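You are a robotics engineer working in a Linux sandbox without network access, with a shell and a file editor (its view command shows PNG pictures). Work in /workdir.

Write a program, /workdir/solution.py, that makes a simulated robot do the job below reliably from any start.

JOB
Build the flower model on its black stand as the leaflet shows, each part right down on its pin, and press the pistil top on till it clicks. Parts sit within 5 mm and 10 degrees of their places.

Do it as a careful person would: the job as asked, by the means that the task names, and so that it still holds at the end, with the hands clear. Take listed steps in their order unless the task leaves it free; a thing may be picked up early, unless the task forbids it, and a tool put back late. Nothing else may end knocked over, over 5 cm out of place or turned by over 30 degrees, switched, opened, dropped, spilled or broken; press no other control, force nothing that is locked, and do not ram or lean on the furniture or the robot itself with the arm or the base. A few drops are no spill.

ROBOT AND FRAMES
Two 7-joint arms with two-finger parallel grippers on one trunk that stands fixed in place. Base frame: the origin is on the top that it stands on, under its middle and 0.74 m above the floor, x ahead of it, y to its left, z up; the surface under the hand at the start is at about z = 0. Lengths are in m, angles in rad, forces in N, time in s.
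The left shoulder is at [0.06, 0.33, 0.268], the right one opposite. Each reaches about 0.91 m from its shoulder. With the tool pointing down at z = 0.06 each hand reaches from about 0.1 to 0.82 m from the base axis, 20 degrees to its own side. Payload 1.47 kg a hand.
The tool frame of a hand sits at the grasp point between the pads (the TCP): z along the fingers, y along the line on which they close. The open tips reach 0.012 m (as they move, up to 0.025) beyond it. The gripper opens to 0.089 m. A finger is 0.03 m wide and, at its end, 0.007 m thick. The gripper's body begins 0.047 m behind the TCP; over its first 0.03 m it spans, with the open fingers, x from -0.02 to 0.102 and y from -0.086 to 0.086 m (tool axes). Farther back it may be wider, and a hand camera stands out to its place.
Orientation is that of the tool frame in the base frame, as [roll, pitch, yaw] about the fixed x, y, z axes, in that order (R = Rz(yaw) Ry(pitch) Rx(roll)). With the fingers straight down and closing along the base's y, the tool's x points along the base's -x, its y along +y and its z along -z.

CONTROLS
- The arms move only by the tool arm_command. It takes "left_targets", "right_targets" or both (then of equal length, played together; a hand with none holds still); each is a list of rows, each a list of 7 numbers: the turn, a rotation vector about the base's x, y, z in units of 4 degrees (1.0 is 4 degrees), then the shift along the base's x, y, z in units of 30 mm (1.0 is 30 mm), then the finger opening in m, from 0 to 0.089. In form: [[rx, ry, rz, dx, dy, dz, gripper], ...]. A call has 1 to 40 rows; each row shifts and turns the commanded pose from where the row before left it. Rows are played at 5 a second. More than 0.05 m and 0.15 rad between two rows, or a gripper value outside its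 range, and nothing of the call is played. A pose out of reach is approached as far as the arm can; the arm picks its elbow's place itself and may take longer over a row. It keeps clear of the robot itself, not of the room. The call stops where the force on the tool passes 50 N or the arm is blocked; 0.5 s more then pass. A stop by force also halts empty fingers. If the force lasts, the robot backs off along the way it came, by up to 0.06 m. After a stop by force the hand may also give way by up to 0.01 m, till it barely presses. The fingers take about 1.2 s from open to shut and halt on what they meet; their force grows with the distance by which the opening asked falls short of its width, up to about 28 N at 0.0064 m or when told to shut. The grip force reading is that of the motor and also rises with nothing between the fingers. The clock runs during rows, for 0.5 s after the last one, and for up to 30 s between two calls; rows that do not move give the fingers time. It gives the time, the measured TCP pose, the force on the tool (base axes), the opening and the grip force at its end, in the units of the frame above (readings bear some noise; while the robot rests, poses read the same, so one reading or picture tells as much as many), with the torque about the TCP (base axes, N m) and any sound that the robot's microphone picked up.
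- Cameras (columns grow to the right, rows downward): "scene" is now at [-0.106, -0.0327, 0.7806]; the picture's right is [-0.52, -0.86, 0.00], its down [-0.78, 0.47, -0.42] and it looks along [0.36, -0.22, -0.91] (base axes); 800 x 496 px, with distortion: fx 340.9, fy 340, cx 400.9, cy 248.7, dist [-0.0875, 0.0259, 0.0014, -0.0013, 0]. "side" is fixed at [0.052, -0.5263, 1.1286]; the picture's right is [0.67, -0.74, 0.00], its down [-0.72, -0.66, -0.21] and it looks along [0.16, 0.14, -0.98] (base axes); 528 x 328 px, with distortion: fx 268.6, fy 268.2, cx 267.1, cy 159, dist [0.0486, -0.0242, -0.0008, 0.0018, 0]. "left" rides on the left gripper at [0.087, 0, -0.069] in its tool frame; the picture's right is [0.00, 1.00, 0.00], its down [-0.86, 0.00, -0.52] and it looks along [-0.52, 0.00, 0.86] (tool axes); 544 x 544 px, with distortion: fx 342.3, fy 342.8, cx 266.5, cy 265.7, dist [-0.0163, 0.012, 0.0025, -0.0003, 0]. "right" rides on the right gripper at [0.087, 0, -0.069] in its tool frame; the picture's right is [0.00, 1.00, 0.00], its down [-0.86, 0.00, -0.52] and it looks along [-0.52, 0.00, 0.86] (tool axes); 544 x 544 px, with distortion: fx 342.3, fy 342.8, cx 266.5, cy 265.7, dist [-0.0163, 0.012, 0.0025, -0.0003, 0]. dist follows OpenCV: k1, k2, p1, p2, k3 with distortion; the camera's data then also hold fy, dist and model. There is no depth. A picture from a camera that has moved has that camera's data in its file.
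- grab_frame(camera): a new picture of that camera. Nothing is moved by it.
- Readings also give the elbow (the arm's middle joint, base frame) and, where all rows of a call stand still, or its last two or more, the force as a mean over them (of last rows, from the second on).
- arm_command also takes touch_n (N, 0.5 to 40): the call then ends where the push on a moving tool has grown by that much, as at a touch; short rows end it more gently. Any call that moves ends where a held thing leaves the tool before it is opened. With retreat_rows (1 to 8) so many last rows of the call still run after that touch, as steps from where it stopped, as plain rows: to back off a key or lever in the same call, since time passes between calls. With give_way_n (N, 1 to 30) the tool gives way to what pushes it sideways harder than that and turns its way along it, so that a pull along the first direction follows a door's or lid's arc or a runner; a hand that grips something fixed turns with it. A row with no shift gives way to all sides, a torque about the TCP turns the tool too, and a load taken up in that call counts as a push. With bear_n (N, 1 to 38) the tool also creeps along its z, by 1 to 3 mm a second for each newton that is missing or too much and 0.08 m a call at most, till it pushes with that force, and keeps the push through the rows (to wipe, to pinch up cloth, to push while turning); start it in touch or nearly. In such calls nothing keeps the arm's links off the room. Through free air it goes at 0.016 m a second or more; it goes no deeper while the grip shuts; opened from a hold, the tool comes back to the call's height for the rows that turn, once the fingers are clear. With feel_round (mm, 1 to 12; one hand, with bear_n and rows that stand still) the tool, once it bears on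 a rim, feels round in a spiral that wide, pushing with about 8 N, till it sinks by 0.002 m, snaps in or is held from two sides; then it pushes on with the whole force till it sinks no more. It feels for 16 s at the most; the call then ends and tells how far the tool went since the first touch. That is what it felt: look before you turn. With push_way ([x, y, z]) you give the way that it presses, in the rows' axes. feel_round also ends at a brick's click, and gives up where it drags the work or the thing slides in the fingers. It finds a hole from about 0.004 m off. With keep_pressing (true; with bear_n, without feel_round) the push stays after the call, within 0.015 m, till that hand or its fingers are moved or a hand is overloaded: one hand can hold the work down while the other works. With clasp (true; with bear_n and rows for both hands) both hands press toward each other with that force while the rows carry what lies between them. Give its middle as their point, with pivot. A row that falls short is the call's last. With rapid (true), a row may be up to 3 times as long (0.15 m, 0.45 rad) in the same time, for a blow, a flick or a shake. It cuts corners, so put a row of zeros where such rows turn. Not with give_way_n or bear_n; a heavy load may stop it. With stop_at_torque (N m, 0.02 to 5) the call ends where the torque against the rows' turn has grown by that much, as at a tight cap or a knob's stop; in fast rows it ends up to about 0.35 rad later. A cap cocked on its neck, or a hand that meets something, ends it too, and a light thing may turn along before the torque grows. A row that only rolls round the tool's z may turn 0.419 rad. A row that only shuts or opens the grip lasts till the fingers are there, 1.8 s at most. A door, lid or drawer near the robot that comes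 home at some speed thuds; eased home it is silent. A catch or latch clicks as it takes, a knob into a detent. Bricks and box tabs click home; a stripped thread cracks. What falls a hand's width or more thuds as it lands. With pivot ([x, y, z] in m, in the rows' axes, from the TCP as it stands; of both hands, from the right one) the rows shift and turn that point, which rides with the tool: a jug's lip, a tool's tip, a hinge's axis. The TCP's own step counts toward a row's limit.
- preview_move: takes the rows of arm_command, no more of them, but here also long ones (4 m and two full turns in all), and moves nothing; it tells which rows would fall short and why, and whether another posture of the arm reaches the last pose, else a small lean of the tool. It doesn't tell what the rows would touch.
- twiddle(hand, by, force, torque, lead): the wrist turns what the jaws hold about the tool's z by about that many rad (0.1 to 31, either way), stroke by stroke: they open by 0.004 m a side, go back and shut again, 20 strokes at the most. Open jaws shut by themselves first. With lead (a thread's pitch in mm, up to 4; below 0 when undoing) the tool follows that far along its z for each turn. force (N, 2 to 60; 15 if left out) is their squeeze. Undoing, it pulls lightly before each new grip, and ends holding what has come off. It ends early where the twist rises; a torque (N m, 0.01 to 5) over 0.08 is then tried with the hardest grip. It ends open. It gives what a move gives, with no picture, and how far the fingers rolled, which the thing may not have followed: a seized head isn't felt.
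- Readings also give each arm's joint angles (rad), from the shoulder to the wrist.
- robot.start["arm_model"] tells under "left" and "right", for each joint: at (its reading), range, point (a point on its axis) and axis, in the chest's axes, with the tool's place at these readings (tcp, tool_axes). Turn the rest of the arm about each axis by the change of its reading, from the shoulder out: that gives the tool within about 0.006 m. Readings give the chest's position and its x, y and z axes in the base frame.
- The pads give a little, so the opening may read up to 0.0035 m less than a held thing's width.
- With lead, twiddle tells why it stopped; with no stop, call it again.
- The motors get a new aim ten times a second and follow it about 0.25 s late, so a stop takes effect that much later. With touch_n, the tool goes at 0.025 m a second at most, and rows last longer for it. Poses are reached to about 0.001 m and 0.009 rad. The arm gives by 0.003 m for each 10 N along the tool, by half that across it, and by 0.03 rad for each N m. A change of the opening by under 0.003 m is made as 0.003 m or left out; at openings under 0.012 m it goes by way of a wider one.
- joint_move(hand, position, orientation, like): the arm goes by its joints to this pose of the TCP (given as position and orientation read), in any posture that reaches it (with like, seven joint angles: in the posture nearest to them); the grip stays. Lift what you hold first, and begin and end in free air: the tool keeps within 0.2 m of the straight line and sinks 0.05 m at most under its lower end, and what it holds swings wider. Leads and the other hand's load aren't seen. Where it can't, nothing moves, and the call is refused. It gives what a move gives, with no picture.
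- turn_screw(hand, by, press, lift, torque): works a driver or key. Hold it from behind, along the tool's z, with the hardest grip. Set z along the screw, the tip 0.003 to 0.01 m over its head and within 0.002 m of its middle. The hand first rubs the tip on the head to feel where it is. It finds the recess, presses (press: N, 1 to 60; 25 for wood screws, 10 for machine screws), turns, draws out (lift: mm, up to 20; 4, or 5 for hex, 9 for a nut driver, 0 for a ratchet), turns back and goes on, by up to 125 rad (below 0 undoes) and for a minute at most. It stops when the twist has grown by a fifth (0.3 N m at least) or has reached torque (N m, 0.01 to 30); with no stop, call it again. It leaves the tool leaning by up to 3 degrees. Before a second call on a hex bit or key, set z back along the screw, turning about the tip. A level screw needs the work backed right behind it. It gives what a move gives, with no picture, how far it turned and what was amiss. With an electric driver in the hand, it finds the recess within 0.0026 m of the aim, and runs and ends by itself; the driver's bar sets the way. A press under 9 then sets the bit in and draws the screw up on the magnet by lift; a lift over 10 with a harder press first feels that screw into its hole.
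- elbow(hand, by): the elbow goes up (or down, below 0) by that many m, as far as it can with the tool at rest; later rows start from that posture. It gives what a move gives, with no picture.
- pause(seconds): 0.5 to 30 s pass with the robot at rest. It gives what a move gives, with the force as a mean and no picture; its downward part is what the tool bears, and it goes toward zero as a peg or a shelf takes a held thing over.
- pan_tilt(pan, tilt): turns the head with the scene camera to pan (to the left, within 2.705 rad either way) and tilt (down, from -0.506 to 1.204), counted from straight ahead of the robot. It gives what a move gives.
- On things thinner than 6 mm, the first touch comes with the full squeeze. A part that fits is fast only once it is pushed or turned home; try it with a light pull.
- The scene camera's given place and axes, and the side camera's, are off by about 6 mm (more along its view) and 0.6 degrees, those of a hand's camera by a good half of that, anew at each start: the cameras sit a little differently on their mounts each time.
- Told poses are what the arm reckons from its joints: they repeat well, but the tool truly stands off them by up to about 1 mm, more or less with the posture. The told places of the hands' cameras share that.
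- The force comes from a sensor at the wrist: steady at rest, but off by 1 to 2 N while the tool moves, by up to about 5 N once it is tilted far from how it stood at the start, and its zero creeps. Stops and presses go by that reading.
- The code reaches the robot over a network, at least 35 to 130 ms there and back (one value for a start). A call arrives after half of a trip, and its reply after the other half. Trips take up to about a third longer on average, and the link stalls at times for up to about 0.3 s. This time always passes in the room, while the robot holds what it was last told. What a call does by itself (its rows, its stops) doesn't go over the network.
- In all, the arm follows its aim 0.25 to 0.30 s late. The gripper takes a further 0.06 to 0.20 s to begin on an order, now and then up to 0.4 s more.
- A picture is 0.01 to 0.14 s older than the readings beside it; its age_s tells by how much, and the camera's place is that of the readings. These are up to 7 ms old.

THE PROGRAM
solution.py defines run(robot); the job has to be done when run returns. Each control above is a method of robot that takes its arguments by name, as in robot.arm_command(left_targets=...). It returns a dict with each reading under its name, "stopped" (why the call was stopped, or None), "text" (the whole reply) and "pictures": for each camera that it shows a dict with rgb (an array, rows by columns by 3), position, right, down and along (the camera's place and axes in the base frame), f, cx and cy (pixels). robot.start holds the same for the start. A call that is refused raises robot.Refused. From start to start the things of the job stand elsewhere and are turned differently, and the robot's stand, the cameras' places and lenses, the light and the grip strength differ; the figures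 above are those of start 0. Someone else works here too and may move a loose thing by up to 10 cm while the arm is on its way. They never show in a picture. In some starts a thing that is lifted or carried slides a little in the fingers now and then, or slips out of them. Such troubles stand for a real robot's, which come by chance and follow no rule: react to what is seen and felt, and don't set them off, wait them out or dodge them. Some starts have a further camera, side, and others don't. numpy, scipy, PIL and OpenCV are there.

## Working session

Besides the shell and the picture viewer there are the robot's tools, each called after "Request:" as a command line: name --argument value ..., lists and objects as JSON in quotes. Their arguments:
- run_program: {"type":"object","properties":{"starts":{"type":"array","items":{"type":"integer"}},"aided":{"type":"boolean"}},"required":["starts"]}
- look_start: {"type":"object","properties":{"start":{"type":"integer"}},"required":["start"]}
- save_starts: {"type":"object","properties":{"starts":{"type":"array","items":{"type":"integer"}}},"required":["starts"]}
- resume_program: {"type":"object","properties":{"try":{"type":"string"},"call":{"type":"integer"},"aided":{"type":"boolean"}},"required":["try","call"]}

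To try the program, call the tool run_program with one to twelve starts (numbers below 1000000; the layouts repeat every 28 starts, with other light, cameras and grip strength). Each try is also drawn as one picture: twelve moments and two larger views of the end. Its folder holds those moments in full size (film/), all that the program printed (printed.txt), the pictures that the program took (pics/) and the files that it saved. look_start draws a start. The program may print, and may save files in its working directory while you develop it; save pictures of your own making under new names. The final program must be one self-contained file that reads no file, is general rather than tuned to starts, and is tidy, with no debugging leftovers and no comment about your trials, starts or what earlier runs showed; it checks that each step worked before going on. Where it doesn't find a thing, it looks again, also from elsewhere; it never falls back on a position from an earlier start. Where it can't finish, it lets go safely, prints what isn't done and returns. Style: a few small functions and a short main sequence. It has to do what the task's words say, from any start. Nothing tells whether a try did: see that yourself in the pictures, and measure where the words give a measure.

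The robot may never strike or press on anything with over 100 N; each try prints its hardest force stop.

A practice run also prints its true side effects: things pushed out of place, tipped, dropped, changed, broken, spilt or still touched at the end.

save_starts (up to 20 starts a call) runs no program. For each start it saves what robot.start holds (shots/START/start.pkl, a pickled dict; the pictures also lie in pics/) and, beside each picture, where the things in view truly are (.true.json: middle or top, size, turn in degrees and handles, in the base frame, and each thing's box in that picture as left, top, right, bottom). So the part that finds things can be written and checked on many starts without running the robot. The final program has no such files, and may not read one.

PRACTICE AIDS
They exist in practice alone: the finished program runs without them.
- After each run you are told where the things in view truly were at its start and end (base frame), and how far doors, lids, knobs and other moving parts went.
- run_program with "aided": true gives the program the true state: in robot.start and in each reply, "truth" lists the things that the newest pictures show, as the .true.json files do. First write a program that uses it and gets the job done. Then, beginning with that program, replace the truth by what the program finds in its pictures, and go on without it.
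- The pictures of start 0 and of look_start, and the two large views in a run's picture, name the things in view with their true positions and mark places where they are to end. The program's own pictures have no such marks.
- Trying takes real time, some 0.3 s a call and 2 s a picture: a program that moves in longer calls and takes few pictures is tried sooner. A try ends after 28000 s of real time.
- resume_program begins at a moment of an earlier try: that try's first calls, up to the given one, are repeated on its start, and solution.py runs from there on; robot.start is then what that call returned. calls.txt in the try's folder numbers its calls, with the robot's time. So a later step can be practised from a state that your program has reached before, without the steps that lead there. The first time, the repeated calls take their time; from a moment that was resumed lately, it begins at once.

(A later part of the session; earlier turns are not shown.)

```bash
cd /workdir && cat src/c_wsearch.py src/e_cell.py
```

```text
# ---------------------------------------------------------------- finding things

COLOURS = {"petal": "pink", "stamen": "yellow", "leaf": "green", "sepal": "green", "pistil": "green",
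           "cup": "green", "core": "pale"}
USUAL_TILT = {"petal": 42, "stamen": 5, "leaf": 85, "sepal": 90, "pistil": 112, "cup": 25, "core": 100}
FLAT = (0.01, 0.01, 0.0005, 0.002, 0.002, 0.2)
LEVEL = (0.01, 0.01, 0.01, 0.001, 0.001, 0.3)
NEARLY = (0.002, 0.002, 0.001, 0.02, 0.02, 0.05)
CELL = 0.004
TABLE = grid(np.arange(-0.06, 0.68, CELL), np.arange(-1.05, 0.8, CELL), [0]).reshape(185, -1, 3)


def colour_field(views, points, colours, known=()):
    """How well the pictures agree that points have one of the colours: from -1 (not) to 1."""
    total, count, points = np.zeros(points.shape[:-1]), 0.5, points.astype(np.float32)
    for view in views:
        rating = (2 * np.max([view.colours[name] for name in colours], axis=0) - 1) * view.free
        for thing in known:
            for solid in thing.shape.solids if "board" not in thing.kind else ():
                corners = apply(inv(view.T) @ thing.T, solid[0])
                if corners[:, 2].min() > 0.02:
                    outline = cv2.convexHull(view.pixels(corners).round().astype(np.int32))
                    cv2.fillConvexPoly(rating, outline, 0)
                    cv2.polylines(rating, [outline], True, 0, 2)
        values = sample(np.dstack([rating, view.free]), view.project(points))
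        total, count = total + values[..., 0], count + values[..., 1]
    return (total / count).astype(np.float32)


def circle(radius, x=0, y=0):
    a = np.arange(24) * np.pi / 12
    return np.c_[x + radius * np.cos(a), y + radius * np.sin(a)]


def rectangle(x0, x1, y0, y1):
    return np.array([(x0, y0), (x1, y0), (x1, y1), (x0, y1)])


def stand_out(image, outline, yaw=0.0, width=3):
    """How much an outline (mm), set on each cell of a top view, differs from what is around it."""
    cells = apply(turn("z", yaw), np.c_[outline, 0 * outline[:, 0]])[:, 1::-1] * MM / CELL
    half = int(np.abs(cells).max()) + width + 2
    inside = cv2.fillConvexPoly(np.zeros((2 * half + 1,) * 2, np.uint8), (16 * (cells + half)).astype(np.int32), 1, shift=4)
    brush = cv2.getStructuringElement(cv2.MORPH_ELLIPSE, (2 * width + 1,) * 2)
    inner, outer = inside - cv2.erode(inside, brush), cv2.dilate(inside, brush) - inside
    return cv2.filter2D(image, -1, inner / inner.sum() - outer / outer.sum(), borderType=cv2.BORDER_CONSTANT)


def locate(views, marks, allowed, yaws=(0,), known=()):
    """Where on the table some marks (colours, height, outline) show best."""
    tops = [colour_field(views, TABLE + (0, 0, z * MM), colours, known) for colours, z, _ in marks]
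    scores = np.array([sum(stand_out(top, mark[2], yaw * DEG) for top, mark in zip(tops, marks)) for yaw in yaws])
    k, i, j = np.unravel_index(np.where(allowed, scores, -9).argmax(), scores.shape)
    return pose(p=TABLE[i, j]) @ turn("z", yaws[k] * DEG)


def find_stand(views, seated):
    """The pose of the stand, which may bear some parts already."""
    shape = SHAPES["stand"]
    T = locate(views, [(["green"], 72, circle(71)), (["green", "dark"], 18, circle(100))], True)
    whole = Shape(shape.solids + [placed(part.seat, solid) for part in seated for solid in part.shape.solids], 0.02)
    sight = Sight(best_views(views, T[:3, 3] + (0, 0, 0.07), 4))
    T = max((sight.fit(whole, T @ turn("z", yaw * DEG), (5, 3, 2), FLAT) for yaw in range(0, 360 if seated else 72, 9)),
            key=lambda T: sight.support(whole, T))
    if not seated:
        sight = Sight(best_views(views, T[:3, 3], 8), [Thing("stand", T @ shift(z=-0.002))])
        pins = Shape([placed(seat, FLAT_PIN) for seat in SEATS["leaf"]])
        T = max((T @ turn("z", yaw * DEG) for yaw in range(0, 360, 72)), key=lambda T: sight.support(pins, T))
    return Sight(sight.views).fit(whole, T, (2, 1.5), FLAT)


def find_furnishings(views, stand):
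    """The things around the stand that must be left alone."""
    ahead, left = np.moveaxis(TABLE[..., :2] - stand.T[:2, 3], -1, 0)
    board = [(["board"], 10, rectangle(-119, 119, -126, 126))]
    spices = [(["green"], 85, circle(9, -32, 0)), (["yellow"], 85, circle(9, -32, -58)),
              (["dark"], 15, circle(9, -102, 75)), (["dark"], 105, circle(7, 35, 0))]
    found = {}
    for kind, marks, allowed, yaws in (
            ("left board", board, (left > 0.2) & (left < 0.4), range(-16, 17, 2)),
            ("right board", board, (left < -0.2) & (left > -0.4), range(-16, 17, 2)),
            ("leaflet", [(["pale"], 8, rectangle(0, 200, -210, 210))], (ahead > 0.08) & (abs(left) < 0.2), range(-10, 11)),
            ("spices", spices, abs(left) > 0.3, [0])):
        T = locate(views, marks, allowed, yaws, [stand])
        if kind != "spices":
            T = Sight(best_views(views, T[:3, 3], 6), [stand]).fit(SHAPES[kind], T, (5, 3, 2), FLAT)
        found[kind] = Thing(kind, T)
    return found


def pale_samples(kind):
    """Which of a part's surface samples are cream and not of its main colour."""
    x, _, z = SHAPES[kind].samples.T
    return {"petal": x < 0.042, "stamen": z < 0.044}.get(kind, x > 1)


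def attitudes(kind):
    """Rotations that cover all ways in which a part may lie."""
    if kind in BLADED:
        tilts = [(k * 2.39996, np.arccos(1 - k / 54.5)) for k in range(110)]
    else:
        tilts = [(0, tilt * DEG) for tilt in ((0, 90) if kind == "core" else (0, 70, 80, 90, 98, 110, 180))]
    angles = [(*tilt, yaw * DEG) for tilt in tilts for yaw in range(0, 360, 15 if kind in BLADED or tilt[1] else 360)]
    return Rotation.from_euler("zyz", angles).as_matrix()


def likelihood(kind, R):
    return np.where(R[..., 2, 2] > np.cos(USUAL_TILT[kind] * DEG), 1, 0.8)


def guesses(kind, views, spot, known, count):
    """The resting poses near a spot that cover most of a part's colours in the pictures."""
    shape, pale, step, random = SHAPES[kind], pale_samples(kind), 0.0025, np.random.default_rng(0)
    anchor = shape.samples[~pale].mean(0)
    reach = norm(shape.vertices - anchor).max() + 0.022
    cells = grid(*np.array([np.arange(-reach, reach, step)] * 2) + spot[:2, None], np.arange(0, 0.1, step))
    size = np.r_[np.full(2, len(np.arange(-reach, reach, step))), 40]
    strides = np.array([size[1] * size[2], size[2], 1])
    field = np.concatenate([colour_field(views, cells, [colour], known) for colour in [COLOURS[kind], "pale"][:1 + pale.any()]])
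    looks = unit(np.array([view.T[:3, 3] for view in views]) - spot)

    def rate(R, places, samples, offsets=np.zeros((1, 3))):
        across = np.swapaxes(R, 1, 2)
        points = (shape.samples[:samples] - anchor) @ across + places[:, None] - cells[0]
        shown = np.maximum(shape.sample_normals[:samples] @ across @ looks.T, 0).mean(-1).astype(np.float32)
        index = np.clip((points / step).round().astype(int), 0, size - 1) @ strides + len(cells) * pale[:samples]
        return np.array([(field.take(index + jump, mode="clip") * shown).mean(1)
                         for jump in (offsets / step).round().astype(int) @ strides]) * likelihood(kind, R)

    def resting(R):
        return -((shape.vertices - anchor) @ R[:, 2].T).min(0)

    R = attitudes(kind)
    places = np.c_[np.tile(spot[:2], (len(R), 1)), resting(R)]
    offsets = grid(np.arange(-3, 4) * 0.005, np.arange(-3, 4) * 0.005, [0, BOARD_TOP])
    scores = rate(R, places, 80, offsets)
    places, scores = places + offsets[scores.argmax(0)], scores.max(0)
    marks = ((shape.samples[:20] * (1 if kind in BLADED else (0, 0, 1))) - anchor) @ np.swapaxes(R, 1, 2) + places[:, None]
    found, least = [], max(0, 0.5 * scores.max())
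    while len(found) < count and scores.max() > least:
        i = scores.argmax()
        scores[norm(marks - marks[i]).mean(1) < 0.2 * shape.radius] = -1
        best, place = R[i], places[i]
        for scale in (1, 0.7, 0.4):
            steps = random.normal(0, scale, (100, 6)) * (np.arange(100) > 0)[:, None]
            turns, moved = Rotation.from_rotvec(0.1 * steps[:, 3:]).as_matrix() @ best, place + 0.002 * steps[:, :3]
            moved[:, 2] = np.clip(moved[:, 2], resting(turns), resting(turns) + BOARD_TOP)
            k = rate(turns, moved, 250)[0].argmax()
            best, place = turns[k], moved[k]
        found.append(pose(best, place) @ pose(p=-anchor))
    return found


def colour_share(thing, sight, offset=-1.5):
    """How much a part's colours show along its outline, some pixels outside or inside it."""
    values = [0.0]
    for view, cover in zip(sight.views, sight.covers):
        _, pixels, normals = view.outline(thing.shape, thing.T, cover, creases=False)
        colour = view.colours[COLOURS[thing.kind]] + pale_samples(thing.kind).any() * view.colours["pale"]
        values += list(sample(colour, pixels + offset * normals))
    return np.mean(values)


def rating(thing, sight):
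    """How well a part's edges and colours agree with the pictures, from 0 to 1."""
    contrast = colour_share(thing, sight) - colour_share(thing, sight, 4)
    return sight.support(thing.shape, thing.T) * (0.5 * ramp(contrast, 0, 0.15) + 0.5 * ramp(contrast, 0, 0.7))


def levelled(T):
    """The pose without its tilt, or with its axis level if it lies."""
    axis = T[:3, 2]
    aim = np.array([0, 0, np.sign(axis[2])]) if abs(axis[2]) > 0.7 else unit(axis * (1, 1, 0))
    return pose(Rotation.align_vectors(aim, axis)[0].as_matrix() @ T[:3, :3], T[:3, 3])


def refine(kind, sight, T):
    """A part fitted from a first guess, with its rating as `worth`."""
    shape = SHAPES[kind]
    fits = [(Thing(kind, sight.fit(shape, T)), 1)]
    if kind in ("cup", "core"):
        middle = pose(p=shape.centre)
        fits.append((Thing(kind, sight.fit(shape, levelled(T @ middle) @ inv(middle), spread=LEVEL)), 1.15))
    for thing, bonus in fits:
        lowest = thing.points[:, 2].min()
        thing.worth = (bonus * rating(thing, sight) * likelihood(kind, thing.T)
                       * ramp(lowest, -0.008, -0.002) * ramp(lowest, 0.03, 0.013))
    return max((thing for thing, _ in fits), key=lambda thing: thing.worth)


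def find_part(kind, views, spot, known, hints=()):
    """The best fit of a part that lies near a spot."""
    near = [thing for thing in known if norm(thing.centre - spot) < thing.shape.radius + 0.12]
    sight = Sight(best_views(views, spot), near)
    starts = list(hints) + (guesses(kind, sight.views, spot, near, 7) if sight.views else [])
    return max((refine(kind, sight, T) for T in starts), key=lambda thing: thing.worth, default=Thing(kind, pose(p=spot)))


def find_parts(views, known, wanted):
    """Finds as many as it can of the wanted parts (a list of kinds), the likeliest spots first."""
    found, spots = [], TABLE.reshape(-1, 3) + (0, 0, 0.02)
    for colour, heights, radius in (("pink", range(20, 62, 7), 27), ("yellow", (8, 18, 60, 66), 7),
                                    ("green", range(8, 45, 5), 14), ("pale", (14, 22, 32), 10)):
        kinds, offers = [kind for kind in wanted if COLOURS[kind] == colour], []
        if not kinds:
            continue
        tops = [colour_field(views, TABLE + (0, 0, z * MM), [colour], known + found) for z in heights]
        if radius > 10:
            lure = 1.5 * cv2.GaussianBlur(ramp(np.max(tops, axis=0), 0, 0.6), (0, 0), radius / 10).ravel()
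        else:
            lure = np.max([np.minimum(stand_out(top, circle(radius), width=1 + radius // 5), 1.5 * top + 0.7)
                           for top in tops], axis=0).ravel()
        for _ in range(len(kinds) + 10):
            sure = [thing for thing in offers if thing.worth > 0.35]
            if lure.max() < 0.3 or all([thing.kind for thing in sure].count(k) >= kinds.count(k) for k in kinds):
                break
            spot = spots[lure.argmax()]
            lure[norm(spots - spot) < 0.018] = 0
            thing = max((find_part(kind, views, spot, known + found + sure) for kind in sorted(set(kinds))),
                        key=lambda thing: thing.worth)
            if thing.worth > 0.2:
                offers.append(thing)
            if thing.worth > 0.35:
                lure[cKDTree(thing.points[:, :2]).query(spots[:, :2], distance_upper_bound=0.01)[0] < 1] = 0
        for thing in sorted(offers, key=lambda thing: -thing.worth):
            if thing.kind in kinds and not any(overlap(thing, other) for other in found):
                found.append(thing)
                kinds.remove(thing.kind)
    return found


def overlap(one, other):
    return (cKDTree(other.points).query(one.points, distance_upper_bound=0.004)[0] < 1).mean() > 0.25


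# ---------------------------------------------------------------- the work place

def aimed(eye, target, heading):
    """The tool pose whose camera looks from eye to target, with the fingers on the side of `heading`."""
    along, side = unit(np.subtract(target, eye)), np.array([np.cos(heading), np.sin(heading), 0])
    down = unit(side - (side @ along) * along)
    return pose(np.c_[np.cross(down, along), down, along], eye) @ inv(MOUNT)


class Cell:
    """The arms and all that is known of the things on the table."""

    def __init__(self, robot):
        readings = dict(robot.start)
        self.arms = left, right = [Arm(robot, hand, readings) for hand in ("left", "right")]
        left.other, right.other = right, left
        self.things, self.stand, self.surveys = [], None, 0
        self.fixtures = [Thing("trunk", pose())] + [Thing("column", shift(*arm.chain.shoulder[:2])) for arm in self.arms]

    def others(self, *left_out):
        return [thing for thing in self.things + self.fixtures if thing not in left_out]

    def around(self, part, reach):
        """The things that come within reach of a part, the nearest first."""
        tree = cKDTree(part.points)
        gaps = {thing: tree.query(thing.points, distance_upper_bound=reach)[0].min() for thing in self.others(part)}
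        return sorted((thing for thing in gaps if gaps[thing] < reach), key=gaps.get)

    def loose(self, kinds=SEATS):
        return [thing for thing in self.things if thing.kind in kinds and thing.seat is None]

    def seated(self):
        return [thing for thing in self.things if thing.seat is not None]

    def free_seats(self, kind):
        return [seat for seat in SEATS[kind] if not any(part.seat is seat for part in self.things)]

    def flower(self, kinds=SEATS):
        """The parts as they are to sit in the end."""
        return [Thing(kind, self.stand.T @ seat) for kind in kinds for seat in SEATS[kind]]

    def place_stand(self, T):
        """Notes where the stand is, with the parts that sit on it."""
        for thing in self.seated():
            thing.T = T @ inv(self.stand.T) @ thing.T
        self.stand.T = T

    def room(self, *left_out):
        """The points that the arms keep off; a cautious guess as long as nothing is known."""
        if not self.things:
            return cKDTree(np.vstack([grid(np.arange(x, 0.7, 0.03), np.arange(y, 1, 0.03), [z])
                                      for x, y, z in ((0.2, -1, 0.12), (0.46, -0.7, 0.2), (0.5, -0.7, 0.29))]))
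        points = np.vstack([thing.points for thing in self.others(*left_out, *self.fixtures[1:])])
        return cKDTree(points[np.unique((points // 0.008) @ (1, 1e3, 1e6), return_index=True)[1]])

    def go(self, arm, poses):
        """Brings the tool to the best reachable of some poses."""
        room = self.room()
        goal, _ = min((arm.postures([T], room) for T in poses), key=lambda found: found[1])
        if goal is None:
            raise Trouble(f"the {arm.hand} arm doesn't reach there")
        arm.travel(goal, room)

    def park(self, arm):
        """Takes an arm out of the other's way."""
        if arm.rest is None:
            place = (0.12, 0.7 * np.sign(arm.chain.shoulder[1]), 0.38)
            self.go(arm, [pose(p=place) @ pointing_down(heading) for heading in np.arange(8) * np.pi / 4])
            arm.rest, arm.bulk = arm.posture, arm.balls()
        elif np.abs(arm.posture - arm.rest).max() > 0.15:
            arm.travel(arm.rest, self.room())

    def overview(self, arm, ys, xs):
        """Pictures of a stretch of the table from above."""
        self.park(arm.other)
        arm.grip(WIDE)
        views = []
        for i, y in enumerate(ys):
            for x in xs[::1 if i % 2 else -1]:
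                x = max(x, 0.25) if abs(y - arm.chain.shoulder[1]) < 0.11 else x
                with suppress(Trouble):
                    self.go(arm, [aimed((x, y, 0.41), (x, y, 0), heading) for heading in np.arange(12) * np.pi / 6])
                    views.append(arm.picture())
        if arm.camera.mount is MOUNT:
            arm.camera.calibrate(views)
        return views

    def survey(self):
        """Looks over the whole table, each time from other places, and finds all things anew."""
        ys, xs = np.arange(-0.81, 0.6, 0.19) + 0.06 * (self.surveys % 3), (0.16 - 0.05 * (self.surveys % 2), 0.41)
        self.surveys += 1
        views = self.overview(self.arms[1], ys[:4], xs) + self.overview(self.arms[0], ys[4:], xs)
        self.stand = self.stand or Thing("stand", pose())
        self.place_stand(find_stand(views, self.seated()))
        furnishings = find_furnishings(views, self.stand)
        known = [self.stand, *furnishings.values(), *self.seated()]
        self.things = known + find_parts(views, known, [kind for kind in SEATS for _ in self.free_seats(kind)])
        for arm in self.arms:
            arm.wall = furnishings["leaflet"].points[:, 0].max() + 0.055
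        log("survey", fmt(self.stand.T), " ".join(f"{t.kind[:3]}{100 * t.worth:.0f}" for t in self.loose()))  #D

    def looks(self, arm, subject, distance=0.21):
        """Yields pictures of a thing, each from another side."""
        self.park(arm.other)
        room, target = self.room(), subject.centre
        ways = np.array([apply(turn("z", around * DEG) @ turn("y", off * DEG), [(0, 0, 1)])[0]
                         for off in (12, 38) for around in range(0, 360, 90 if off < 20 else 45)])
        screens = cKDTree(np.vstack([thing.points for thing in self.others(subject)]))
        rays = target + ways[:, None] * np.arange(0.03, distance, 0.006)[:, None]
        penalty = 0.8 * (screens.query(rays, distance_upper_bound=0.008)[0] < 1).any(1)
        for extra in (0, 0.06, 0.12):
            choices = [(k, aimed(target + (distance + extra) * way, target, heading))
                       for k, way in enumerate(ways) for heading in np.arange(6) * np.pi / 3]
            while True:
                choices.sort(key=lambda choice: penalty[choice[0]] + 0.3 * norm(untwist(inv(arm.tool) @ choice[1])[3:]))
                found = ((k, *arm.postures([T], room)) for k, T in choices if penalty[k] < 5)
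                found = list(islice((each for each in found if each[1] is not None), 12))
                if not found:
                    break
                k, goal, _ = min(found, key=lambda each: each[2] + penalty[each[0]])
                arm.travel(goal, room)
                arm.grip(WIDE)
                yield arm.picture()
                penalty += 9 * ramp(ways @ ways[k], np.cos(50 * DEG), np.cos(20 * DEG)) ** 2

    def inspect(self, arm, part):
        """Finds from close by just how a loose part and its neighbours lie. Gives the pictures."""
        looks, views = self.looks(arm, part), []
        spot = apply(part.T, part.shape.samples[~pale_samples(part.kind)]).mean(0)
        for more in (2, 2):
            views += islice(looks, more)
            found = find_part(part.kind, views, spot, self.others(part), [part.T])
            log("  inspect", part.kind, len(views), round(found.worth, 2), "moved", (found.centre - part.centre) / MM, "tilt", round(tiltof(found.T)))  #D
            if found.worth > 0.45:
                break
        if found.worth < 0.25 or any(overlap(found, other) for other in self.others(part)):
            self.things.remove(part)
            raise Trouble(f"a {part.kind} is no longer where it was")
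        part.T = found.T
        for other in self.around(part, 0.06):
            if other in self.loose() or "board" in other.kind:
                sight = Sight(views, self.around(other, 0.06))
                T = sight.fit(other.shape, other.T, (4, 2, 1.5), FLAT if "board" in other.kind else NEARLY)
                other.T = T if sight.support(other.shape, T) > max(0.4, sight.support(other.shape, other.T)) else other.T
        return views
```

```bash
cd /workdir && cat src/d_arm.py
```

```text
# ---------------------------------------------------------------- arms

HAND_BALLS = MM * np.array([
    (0, 0, -240, 50), (0, 0, -185, 45), (0, -18, -135, 44), (0, 18, -135, 44), (4, -28, -80, 38),
    (4, 28, -80, 38), (95, 0, -81, 24), (62, 0, -110, 18), (-40, 0, -105, 26), (0, -62, -58, 28),
    (0, 62, -58, 28), (0, -36, -12, 28), (0, 36, -12, 28), (0, 0, 5, 28)])
WRIST_BALL, HAND_BALL = 11, 15
TRUNK_BALLS = np.array([(0, 0, z, 0.05) for z in np.arange(0.0, 0.7, 0.05)] + [(-0.06, 0, 0.76, 0.13)])


def spin(axis, angles):
    K = np.cross(np.eye(3), axis)
    a = angles[..., None, None]
    return np.eye(3) + np.sin(a) * K + (1 - np.cos(a)) * (K @ K)


def turned(R, v):
    return (R @ v[..., None])[..., 0]


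def angle_about(axis, u, v):
    return np.arctan2(np.cross(u, v) @ axis, (u * v).sum(-1) - (u @ axis) * (v @ axis))


def two_angles(first, second, u, v, branch):
    """Turns about two square axes that take u to v; NaN where there are none."""
    a, b = v @ first, u @ second
    with np.errstate(invalid="ignore"):
        c = branch * np.sqrt((u * u).sum(-1) - a * a - b * b)
    mid = a[..., None] * first + b[..., None] * second + c[..., None] * np.cross(first, second)
    return angle_about(first, mid, v), angle_about(second, u, mid)


class Chain:
    """Kinematics of one arm, with balls that cover its links."""

    def __init__(self, start, hand):
        model, chest = start["arm_model"][hand], np.array(start["chest position"])
        self.at, self.limits = np.array(model["at"]), np.array(model["range"])
        self.points, self.axes = model["point"] + chest, unit(np.array(model["axis"]))
        axes = Rotation.from_matrix(np.transpose(model["tool_axes"])).as_matrix()
        self.tool = pose(axes, model["tcp"] + chest)
        self.shoulder, _, top, elbow, wrist = self.points[:5]
        w, up = self.axes, unit(top - self.shoulder)
        back = w[4] * np.sign(w[4] @ (elbow - wrist))
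        balls = [(0, self.shoulder + side * 0.05 * w[1], 0.058) for side in (-1, 1)]
        balls += [(1, self.shoulder + 0.1 * up + side * 0.04 * w[1], 0.052) for side in (-1, 1)]
        balls += [(1, self.shoulder + 0.18 * up, 0.058), (2, self.shoulder + 0.25 * up, 0.055)]
        balls += [(2, elbow + side * 0.045 * w[3], 0.056) for side in (-1, 1)]
        balls += [(3, (wrist + 0.2 * back + elbow) / 2, 0.07), (3, wrist + 0.18 * back, 0.055)]
        balls += [(4, wrist + 0.09 * back, 0.06)]
        balls += [(4, wrist + side * 0.035 * w[5], 0.05) for side in (-1, 1)]
        balls += [(6, apply(self.tool, [ball[:3]])[0], ball[3]) for ball in HAND_BALLS]
        self.links, self.centres, self.radii = (np.array(column) for column in zip(*balls))

    def frames(self, q):
        """How far each link has moved from the model's posture, for a stack of postures."""
        frames = np.zeros(q.shape + (4, 4))
        for i in range(7):
            R = spin(self.axes[i], q[..., i] - self.at[i])
            step = frames[..., i, :, :]
            step[..., :3, :3], step[..., :3, 3], step[..., 3, 3] = R, self.points[i] - R @ self.points[i], 1
            if i:
                frames[..., i, :, :] = frames[..., i - 1, :, :] @ step
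        return frames

    def forward(self, q):
        """Tool poses and ball centres for a stack of postures."""
        frames = self.frames(q)
        links = frames[..., self.links, :3, :]
        return frames[..., 6, :, :] @ self.tool, turned(links[..., :3], self.centres) + links[..., 3]

    def inverse(self, T, samples=48):
        """Postures for a stack of tool poses, by last joint and branch; NaN where none is."""
        w, (shoulder, _, _, elbow, wrist, _, flange) = self.axes, self.points
        d7 = np.linspace(*self.limits[6] * 0.94, samples)[:, None, None] - self.at[6]
        G = (T @ inv(self.tool))[:, None, None, None]
        R = G[..., :3, :3] @ spin(w[6], -d7)
        centre = G[..., :3, :3] @ flange + G[..., :3, 3] + R @ (wrist - flange)
        reach, fore, upper = shoulder - centre, wrist - elbow, shoulder - elbow
        bend = angle_about(w[3], fore, upper)
        with np.errstate(invalid="ignore"):
            inner = np.arccos((fore @ fore + upper @ upper - norm(reach) ** 2)
                              / (2 * norm(fore) * norm(upper)))
        d4 = bend - np.sign(bend) * inner
        d5, d6 = two_angles(w[4], w[5], turned(np.swapaxes(R, -1, -2), reach),
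                            spin(w[3], -d4) @ upper - fore, np.array([[1], [-1]]))
        R = R @ spin(w[5], -d6) @ spin(w[4], -d5) @ spin(w[3], -d4)
        d1, d2 = two_angles(w[0], w[1], w[2], R @ w[2], np.array([1, -1]))
        d3 = angle_about(w[2], w[1], spin(w[1], -d2) @ spin(w[0], -d1) @ R @ w[1])
        q = np.stack(np.broadcast_arrays(d1, d2, d3, d4, d5, d6, d7), -1) + self.at
        middle = self.limits.mean(1)
        q = (q - middle + np.pi) % (2 * np.pi) - np.pi + middle
        return q.reshape(len(T), -1, 7)

    def slack(self, q):
        """How far a posture is from its nearest joint limit or from a stretched elbow."""
        ends = np.minimum(q - self.limits[:, 0], self.limits[:, 1] - q).min(-1)
        return np.minimum(ends, q[..., 3] - 0.55)


class Arm:
    """One arm: its readings, its commanded pose and its safe ways through the room."""

    def __init__(self, robot, hand, readings):
        self.robot, self.hand, self.readings = robot, hand, readings
        self.chain = Chain(robot.start, hand)
        self.column = np.array([(*self.chain.shoulder[:2], z, 0.054) for z in (0.02, 0.08, 0.14, 0.2)])
        self.aim, self.asked, self.camera = self.tool, WIDE, Camera()
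        self.other, self.rest, self.bulk, self.wall = None, None, self.balls(), 0.64
        self.refused = np.zeros((0, 7))

    def read(self, name):
        return np.array(self.readings[f"{self.hand}_{name}"])

    @property
    def posture(self):
        return self.read("joint angles")

    @property
    def opening(self):
        return float(self.read("opening"))

    @property
    def tool(self):
        return pose(Rotation.from_euler("xyz", self.read("orientation")).as_matrix(), self.read("position"))

    def call(self, control, **arguments):
        reply = getattr(self.robot, control)(**arguments)
        self.readings.update(reply)
        return reply

    def move(self, T, opening=None, stride=0.03, **options):
        """Goes straight to a tool pose. Tells whether it got there without a stop."""
        self.asked = self.asked if opening is None else float(np.clip(opening, 0, WIDE))
        way = T[:3, 3] - self.aim[:3, 3]
        swing = Rotation.from_matrix(T[:3, :3] @ self.aim[:3, :3].T).as_rotvec()
        count = int(np.clip(np.ceil(max(norm(way) / stride, norm(swing) / 0.12)), 1, 40))
        row = [*(swing / count / (4 * DEG)).tolist(), *(way / count / 0.03).tolist(), self.asked]
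        stopped = self.call("arm_command", **{f"{self.hand}_targets": [row] * count}, **options)["stopped"]
        if stopped:
            share = np.clip((self.tool - self.aim)[:3, 3] @ way / (way @ way + 1e-12), 0, 1)
            T = pose(Rotation.from_rotvec(share * swing).as_matrix() @ self.aim[:3, :3],
                     self.aim[:3, 3] + share * way)
        astray = norm((self.tool - T)[:3, 3]) > 0.006
        self.aim = self.tool if astray else T
        return not (stopped or astray)

    def grip(self, opening):
        if opening != self.asked:
            self.move(self.aim, opening)

    def picture(self):
        picture = self.call("grab_frame", camera=self.hand)["pictures"][self.hand]
        return View(self.camera, picture, self.read("position"), self.opening)

    def balls(self):
        """Centres and radii of the whole arm as it stands."""
        return np.vstack([np.c_[self.chain.forward(self.posture)[1], self.chain.radii], self.column])

    def clearance(self, q, room, load=None, with_hand=True):
        """The least gap of each posture to the room, the other arm and the robot itself."""
        tool, centres = self.chain.forward(q)
        radii = self.chain.radii
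        if with_hand and load is not None:
            centres = np.concatenate([centres, apply(tool, load)], -2)
            radii = np.r_[radii, np.full(len(load), 0.012)]

        def gaps(mine, balls):
            apart = norm(centres[:, mine, None] - balls[..., None, :, :3])
            return (apart - radii[mine, None] - balls[..., None, :, 3]).min((1, 2))

        outer = slice(4, None if with_hand else HAND_BALL)
        free = np.minimum(room.query(centres[:, outer], distance_upper_bound=0.15)[0],
                          np.minimum(centres[:, outer, 2], self.wall - centres[:, outer, 0])) - radii[outer]
        upper = np.concatenate([centres[:, :6], np.broadcast_to(radii[:6, None], (len(q), 6, 1))], -1)
        own = np.minimum(gaps(slice(WRIST_BALL, outer.stop), self.column), gaps(slice(WRIST_BALL, None), upper) - 0.005)
        return np.min([free.min(1), gaps(outer, np.vstack([TRUNK_BALLS, self.other.bulk])), own + 0.02 * (not with_hand),
                       0.2 * (np.abs(q[:, None] - self.refused)[..., 1:6].max(2).min(1, initial=9) - 0.15)], axis=0)

    def postures(self, path, room, load=None):
        """The best posture for the first of some tool poses that also serves the rest, and its cost."""
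        q = self.chain.inverse(np.array(path))
        slack = self.chain.slack(q).min(0)
        fit = (slack > 0.08) & (np.abs(np.diff(q, axis=0)).max((0, 2), initial=0) < 1.5)
        q, slack = q[:, fit], slack[fit]
        elbow = self.chain.forward(q[0])[1][:, 6:8, 2].mean(1) - self.chain.shoulder[2]
        travel = np.abs(q[0] - self.posture) @ [1, 1, 0.6, 1, 0.8, 0.6, 0.3]
        costs = (0.12 * travel + 3 * np.maximum(0.35 - slack, 0) + 5 * np.maximum(0.24 - elbow, 0)
                 + 0.15 * np.abs(q[0, :, 2]))
        best = None, np.inf
        for some in np.split(costs.argsort(), [8, 32]):
            if len(some) and costs[some[0]] < best[1] - 0.2:
                gap = np.min([self.clearance(each[some], room, load, not i) for i, each in enumerate(q)], axis=0)
                totals = np.where(gap > 0.008, costs[some] + 30 * np.maximum(0.035 - gap, 0), np.inf)
                if totals.min() < best[1]:
                    best = q[0, some[totals.argmin()]], totals.min()
        return best

    def route(self, goal, room, load):
        """Postures between which straight joint moves lead clear from here to the goal."""
        ends, random = np.array([self.posture, goal]), np.random.default_rng(len(self.refused))
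        least = self.clearance(ends, room, load) - 0.003

        def toward(a, b, growth):
            """The farthest free posture on the way from a to b; the margin grows away from the ends."""
            steps = np.linspace(a, b, 2 + int(np.abs(b - a).max() / 0.06))
            margins = np.minimum(0.03, (least + growth * np.abs(steps[:, None] - ends).max(2)).min(1))
            blocked = self.clearance(steps, room, load) < margins
            return steps[max(0, blocked.argmax() - 3)] if blocked.any() else b

        trees, via = [[[ends[0]]], [[ends[1]]]], ends[0]
        for attempt in range(1500):
            growth = 0.05 if attempt < 300 else 0
            for tree in trees[::-1 if attempt % 2 else 1]:
                branch = min(tree, key=lambda branch: norm(branch[-1] - via))
                via = toward(branch[-1], via, growth)
                tree.append(branch + [via])
            if np.array_equal(trees[0][-1][-1], trees[1][-1][-1]):
                break
            via = ends[0] + random.random() * (ends[1] - ends[0]) + random.normal(0, 1, 7) * random.random()
            via = np.clip(via, *(self.chain.limits + (0.15, -0.15)).T)
        else:
            self.refused = np.vstack([self.refused, goal])
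            raise Trouble(f"no free way for the {self.hand} arm")
        way, short = trees[0][-1] + trees[1][-1][-2::-1], [0]
        while short[-1] < len(way) - 1:
            short.append(next((i for i in range(len(way) - 1, short[-1] + 1, -1)
                               if toward(way[short[-1]], way[i], growth) is way[i]), short[-1] + 1))
        return [way[i] for i in short]

    def pieces(self, start, goal):
        """The ends of the pieces of a straight joint move, each short enough to keep the tool near a line."""
        places = self.chain.forward(np.linspace(start, goal, 15))[0][:, :3, 3]
        off_line = norm(places - np.linspace(places[0], places[-1], 15)).max()
        if off_line > 0.12 or places[:, 2].min() < min(places[0, 2], places[-1, 2]) - 0.025:
            return self.pieces(start, (start + goal) / 2) + self.pieces((start + goal) / 2, goal)
        return [goal]

    def swing(self, posture):
        """Moves by the joints. Tells whether the arm took on just that posture."""
        T = self.chain.forward(posture)[0]
        try:
            self.call("joint_move", hand=self.hand, position=T[:3, 3].tolist(), like=posture.tolist(),
                      orientation=Rotation.from_matrix(T[:3, :3]).as_euler("xyz").tolist())
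        except self.robot.Refused:
            self.refused = np.vstack([self.refused, posture])
            return False
        self.aim = T if norm((self.tool - T)[:3, 3]) < 0.006 else self.tool
        if self.aim is not T:
            raise Trouble(f"the {self.hand} arm was stopped on its way")
        return np.abs(self.posture - posture).max() < 0.3

    def travel(self, goal, room, load=None):
        """Goes through free air to a posture."""
        for _ in range(4):
            way = self.route(goal, room, load)
            all(self.swing(posture) for start, end in zip(way, way[1:]) for posture in self.pieces(start, end))
            if np.allclose(self.aim, self.chain.forward(goal)[0]):
                return
            if self.clearance(goal[None], room, load)[0] < 0:
                break
        raise Trouble(f"the {self.hand} arm doesn't take that way")
```

```bash
cd /workdir && cat src/f_grasp.py
```

```text
# ---------------------------------------------------------------- grasps

def rim_pinches(x, half_width, z, slope):
    """Pads on the two faces of a blade, from either rim."""
    return [((x, side * half_width, z), turn("y", -slope * DEG) @ turn("x", -side * np.pi / 2), 1.5) for side in (1, -1)]


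ACROSS, ALONG = pose(), turn("z", np.pi / 2)
CORNER_PINCHES = [((-4, 0, 10.5), turn("x", roll * DEG), 2) for roll in (-90, -60, -46, 46, 60, 90)]
PINCHES = {  # a point between the pads (mm), the closing line's turn from the part's y, a cost
    "leaf": [((45, 0, 36), ACROSS, 0), ((-1, 0, 18), ACROSS, 0.2), ((0, 0, 6), ALONG, 0.8),
             *rim_pinches(48, 22, 36, 4), *CORNER_PINCHES],
    "sepal": [((-1, 0, 18), ACROSS, 0), ((26, 0, 31), ACROSS, 0.3), ((28, 0, 17.5), ALONG, 0.8), ((0, 0, 6), ALONG, 0.8),
              *rim_pinches(30, 12, 29, 0), *CORNER_PINCHES],
    "petal": [((57, 0, 42), turn("z", yaw * DEG), abs(yaw) / 80) for yaw in (0, -18, 18, -32, 32)]
    + [((-1, 0, 20), ACROSS, 0.4), *rim_pinches(56, 39, 43.5, 22)],
    "cup": [((0, 0, 14), ACROSS, 0)],
    "core": [((0, 0, 21), ACROSS, 0), ((0, 0, 12), ACROSS, 0), ((0, 0, 12), turn("x", np.pi / 2), 1)],
    "pistil": [((0, 0, 66), ACROSS, 0), ((0, 0, 1), ACROSS, 1), ((0, 0, 42), ACROSS, 1)],
    "stamen": [((0, 0, 57), ACROSS, 0), ((0, 0, 9), ACROSS, 1), ((0, 0, 32), ACROSS, 1)]}
OFFSETS = grid(np.arange(-12, 13, 3), [0], [4, 6.5, 9, 12]) * MM
GAPS, GAP_COSTS = np.array([1, 2, 3, 5]) * MM, np.array([np.inf, 2.5, 1.0, 0.3, 0])
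LOOSE, SNUG = 0.011, 0.0055
BACK, LIFT = 0.045, 0.048


def hand_boxes(opening):
    """Boxes (low corner, high corner) that cover the hand's half at y > 0."""
    y, z = opening / 2 / MM, tip_reach(opening) / MM
    return MM * np.array([
        (-15, y, z - 41, 15, y + 7, z), (-9, y + 7, z - 45, 9, y + 14.5, z - 6),
        (-17, y + 1, z - 60, 17, y + 31, z - 37), (-11, 0, -90, 11, 60 + 0.63 * y, z - 57),
        (-26, 0, -100, 34, 57, -43), (-44, 0, -260, 44, 55, -100), (-60, 0, -128, 0, 21, -82),
        (70, 0, -105, 119, 20, -56), (30, 0, -140, 95, 20, -82)]).reshape(-1, 2, 3)


@cache
def hand_skin(width, opening):
    """Points on all that the hand sweeps as it comes in at one opening and closes to a width."""
    both, points = np.array([hand_boxes(width), hand_boxes(opening)]), []
    for low, high, step in zip(both[:, :, 0].min(0), both[:, :, 1].max(0), (3, 4, 7, 7, 9, 12, 9, 9, 12)):
        low = low - (0, 0, BACK)
        inside = grid(*[np.linspace(a, b, 2 + int((b - a) / MM / step)) for a, b in zip(low, high)])
        points.append(inside[((inside == low) | (inside == high)).any(1) & (inside[:, 2] > low[2])])
    points = np.vstack(points)
    return np.vstack([points, points * (1, -1, 1)]).astype(np.float32)


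def gap_cost(boxes, points):
    """The cost of how near some points, in the tool's frame, come to the hand's boxes."""
    points = np.array([points[:, 0], np.abs(points[:, 1]), points[:, 2]], np.float32)
    boxes = boxes.astype(np.float32)[..., None]
    outside = np.maximum(np.maximum(boxes[:, 0] - points, points - boxes[:, 1]), 0)
    return GAP_COSTS[np.searchsorted(GAPS, np.sqrt(np.square(outside).sum(1).min()))]


class Grasp:
    """The tool's pose in a part's frame and the width that it holds."""

    def __init__(self, T, width, cost=0.0, plays=((SNUG, 0.0),)):
        self.T, self.width, self.cost, self.plays = T, width, cost, plays


def close_on(kind, tips):
    """The grasp that fingertips at a pose in a part's frame close to, or None if it is unsound."""
    points = SHAPES[kind].points
    x, y, z = apply(inv(tips), points).T
    inside = np.minimum(np.minimum(0.015 - np.abs(x), 0.036 + z), -z)
    between = inside > -0.0012
    low, high = y[between].min(initial=1), y[between].max(initial=-1)
    width = high - low
    if not 0.002 < width < WIDE - SNUG:
        return None
    sides = [between & (np.abs(y - end) < 0.0005) for end in (low, high)]
    margin = min(inside[side].max() for side in sides)
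    skew = norm(np.c_[x, z][sides[0], None] - np.c_[x, z][sides[1]]).min() / width
    if kind in BLADED and width < 0.009:
        margin, skew = inside.max() - 0.004, 0
    T = tips @ shift(0, (low + high) / 2, -tip_reach(width))
    points, sweep = apply(inv(T), points), [(0, 0, -BACK), (0, 0, 0)]
    if margin < 0.0028 or skew > 0.25 or np.isinf(gap_cost(hand_boxes(width)[1:], points)):
        return None
    plays = [(play, gap_cost(hand_boxes(min(width + play, WIDE)) + sweep, points)) for play in (LOOSE, SNUG)]
    return Grasp(T, width, 1.5 * max(0, 1 - margin / 0.011) ** 2, plays)


@cache
def grasp_options(kind):
    """Fingertip poses around a part's pinches, their costs, and a function that closes on one of them."""
    tips, costs = [], []
    for (point, line, cost), lean, flip in product(PINCHES[kind], range(-96, 97, 12), (0, np.pi)):
        base = pose(p=np.array(point) * MM) @ line @ turn("y", np.pi + lean * DEG) @ turn("z", flip)
        unseen = 0.25 * base[0, 0] * (kind in BLADED)
        tips += [base @ pose(p=offset) for offset in OFFSETS]
        costs += list(cost + unseen + 15 * np.abs(OFFSETS[:, 0]) + 25 * (0.012 - OFFSETS[:, 2]))
    return np.array(tips), np.array(costs), cache(lambda i: close_on(kind, tips[i]))


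# ---------------------------------------------------------------- planning

RESTS = {  # roll and pitch in which a part lies steady on the table, and a cost
    "leaf": [(0, 18, 0), (46, 15, 2), (-46, 15, 2)], "sepal": [(0, 16, 0), (76, 0, 2), (-76, 0, 2)],
    "petal": [(0, 32, 0)], "pistil": [(0, 0, 0), (0, 96, 2)], "core": [(0, 0, 0), (0, 90, 2)],
    "cup": [(0, 0, 0)], "stamen": [(0, 92, 0), (0, 0, 0)]}
Plan = namedtuple("Plan", "arm grasp play source end")


def cheapest(entries, *stages):
    """Best-first search: each stage turns an item into further items at further costs."""
    order = count()
    heap = [(cost, next(order), 0, item) for cost, item in entries]
    heapify(heap)
    while heap:
        cost, _, stage, item = heappop(heap)
        if stage == len(stages):
            return item
        for more, further in stages[stage](*item):
            if more < np.inf:
                heappush(heap, (cost + more, next(order), stage + 1, further))
    return None


def alike(kind, T):
    """The poses that a part's symmetry makes the same; for a lying one, those with y level."""
    if kind in BLADED:
        return [T]
    if abs(T[2, 2]) > 0.9:
        poses = [T @ turn("z", yaw * DEG) for yaw in range(0, 360, 15)]
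    else:
        poses = [T @ turn("z", np.arctan2(T[2, 1], T[2, 0]) + yaw) for yaw in (0, np.pi)]
    if kind == "core":
        poses += [each @ shift(z=2 * SHAPES[kind].centre[2]) @ turn("y", np.pi) for each in poses]
    return poses


class Planner:
    """Finds how one part can be taken and put down among all else, which it knows as a height map."""

    def __init__(self, cell, part, ghosts=()):
        self.cell, self.part, self.room = cell, part, cell.room(part)
        self.corner, self.size = np.float32([-0.3, -1.2]), (1100, 2200)
        points = np.vstack([thing.points for thing in [*cell.others(part), *ghosts]])
        heights = np.zeros(self.size, np.float32)
        np.maximum.at(heights.ravel(), self.cells(points), points[:, 2].astype(np.float32))
        brushes = [cv2.getStructuringElement(cv2.MORPH_ELLIPSE, (round(2 * gap / MM) + 1,) * 2) for gap in GAPS]
        self.heights = [cv2.dilate(heights, brush).ravel() + gap for brush, gap in zip(brushes, GAPS.astype(np.float32))]
        self.bare = heights.ravel()

    def cells(self, points):
        i, j = np.clip((points[:, :2] - self.corner) * 1000 + 0.5, 0, np.array(self.size) - 1).astype(int).T
        return i * self.size[1] + j

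    def hand_cost(self, T, grasp, play, grazing=np.inf):
        """The cost of the tightest spot as the hand takes the part at T or lets it go there."""
        skin = hand_skin(round(grasp.width, 3), round(min(grasp.width + play, WIDE), 3))
        points = apply((T @ grasp.T).astype(np.float32), skin)
        cells = self.cells(points)
        cost = GAP_COSTS[sum((heights[cells] < points[:, 2]).all() for heights in self.heights)]
        return min(cost, grazing) if (self.bare[cells] < points[:, 2] + 0.0015).all() else cost

    def access(self, arm, T, grasp, laden):
        """The cost of reaching T from free air, the posture to start from, and the step between the two."""
        tool = T @ grasp.T
        load = apply(inv(grasp.T), self.part.shape.samples[:40]) if laden else None
        away = unit(min(((tool - thing.T)[:3, 3] * (1, 1, 0) for thing in self.cell.fixtures), key=norm))
        ends = [tool @ shift(z=-BACK), shift(z=LIFT) @ tool][::-1 if laden else 1]
        for extra, step in enumerate([(0, 0, 0.065), 0.06 * away + (0, 0, 0.05), 0.09 * away + (0, 0, 0.015)]):
            out = pose(p=step)
            posture, cost = arm.postures([out @ ends[0], tool, out @ ends[1]], self.room, load)
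            if posture is not None:
                return 0.6 * cost + 0.3 * extra, posture, out
        return np.inf, None, None

    def on_seats(self):
        """The poses on the free seats, with their costs."""
        kind = self.part.kind
        return [(T, 0) for seat in self.cell.free_seats(kind) for T in alike(kind, self.cell.stand.T @ seat)[:24]]

    def on_table(self, rests):
        """Poses on free spots of the table, from which the part can be taken anew, with their costs."""
        shape, spots = self.part.shape, grid(np.arange(0.04, 0.57, 0.02), self.cell.stand.T[1, 3] + np.arange(-0.4, 0.45, 0.02))
        taken = np.vstack([self.room.data, self.part.points] + [thing.points for thing in self.cell.flower()])
        free = cKDTree(taken[:, :2]).query(spots)[0] - shape.radius
        near = norm(spots[:, None] - [thing.T[:2, 3] for thing in self.cell.fixtures]).min(1)
        costs = (norm(spots - self.cell.stand.T[:2, 3]) + 20 * np.maximum(0.06 - free, 0)
                 + 25 * np.maximum(0.25 - near, 0) + np.where(free > 0.015, 0, np.inf))
        poses = []
        for _ in range(6):
            spot, cost = spots[costs.argmin()], costs.min()
            costs[norm(spots - spot) < 0.15] = np.inf
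            for (roll, pitch, more), yaw, drop in product(rests, range(0, 360, 45), (0, 0.004)):
                R = turn("z", yaw * DEG) @ turn("y", pitch * DEG) @ turn("x", roll * DEG)
                centre, lowest = apply(R, [shape.centre])[0], apply(R, shape.vertices)[:, 2].min()
                poses.append((shift(*(spot - centre[:2]), drop - lowest) @ R, cost + more + 400 * drop))
        return poses

    def transfer(self, T, targets, suits=lambda T: True):
        """The best plan to get the part from T to one of the targets, or None."""
        sources, ends = alike(self.part.kind, T), [T for T, _ in targets]
        tips, costs, closed = grasp_options(self.part.kind)
        taking, setting = lean_costs(sources, tips), lean_costs(ends, tips) + [cost for _, cost in targets]
        least, reach = setting.min(1), {}
        totals = taking + (costs + least)[:, None]

        def reach_cost(arm, i, T, laden):
            key = arm, i // len(OFFSETS), id(T), laden
            if key not in reach:
                reach[key] = self.access(arm, T, closed(i), laden)[0] - 0.6
            return reach[key]

        @cache
        def free_ends(i):
            found = ((setting[i, m] + self.hand_cost(ends[m], closed(i), SNUG) - least[i], m)
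                     for m in setting[i].argsort() if setting[i, m] < np.inf)
            return sorted(islice((each for each in found if each[0] < np.inf), 36))

        def takes(i, k):
            if closed(i) is None:
                return []
            cost, play = min((cost + self.hand_cost(sources[k], closed(i), play), play) for play, cost in closed(i).plays)
            return [(closed(i).cost + cost - 0.3, (i, k, play))]

        def fits(i, k, play):
            return [(cost - 0.1, (i, k, play)) for cost, _ in free_ends(i)[:1]]

        def comes(i, k, play):
            return [(reach_cost(arm, i, sources[k], False), (arm, i, k, play)) for arm in self.cell.arms]

        def sets(arm, i, k, play):
            return [(cost - free_ends(i)[0][0], (arm, i, k, play, m)) for cost, m in free_ends(i)]

        def goes(arm, i, k, play, m):
            return [(reach_cost(arm, i, ends[m], True), (arm, closed(i), play, sources[k], m))]

        def holds(arm, grasp, play, source, m):
            sure = self.access(arm, source, grasp, False)[0] + self.access(arm, ends[m], grasp, True)[0] < np.inf
            return [(-9, Plan(arm, grasp, play, source, ends[m]))] if sure and suitable(m) else []

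        suitable = cache(lambda m: suits(ends[m]))
        return cheapest([(totals[i, k], (i, k)) for i, k in np.argwhere(totals < np.inf)], takes, fits, comes, sets, goes, holds)

    def direct(self):
        return self.transfer(self.part.T, self.on_seats())

    def detour(self):
        """A transfer to a pose on the table from which the part goes straight to a seat."""
        steady = self.on_table(RESTS[self.part.kind][:1])
        return self.transfer(self.part.T, steady, lambda T: self.transfer(T, self.on_seats()))

    def aside(self):
        """A transfer to any free spot."""
        return self.transfer(self.part.T, self.on_table(RESTS[self.part.kind]))

    def ending(self, arm, grasp, targets):
        """The best target for the part as it is held, with the posture and the step that lead there."""
        def goes(T):
            cost, posture, out = self.access(arm, T, grasp, True)
            return [(cost - 1, (T, posture, out))]

        leans = lean_costs([T for T, _ in targets], (grasp.T @ shift(z=tip_reach(grasp.width)))[None])[0]
        return cheapest([(cost + lean, (T,)) for (T, cost), lean in zip(targets, leans) if cost + lean < np.inf],
                        lambda T: [(self.hand_cost(T, grasp, SNUG, 8), (T,))], goes)


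def lean_costs(poses, tips):
    """The cost of the hand's lean, for each fingertip pose on a part at each of its poses."""
    up = np.einsum("kj,ijl->lik", np.array(poses)[:, 2], tips)
    lowest = up[3] - 0.015 * np.abs(up[0]) - 0.012 * np.abs(up[1])
    return np.where((up[2] < 0.2) & (lowest > 0), 3.4 * (1 + up[2]), np.inf)
```

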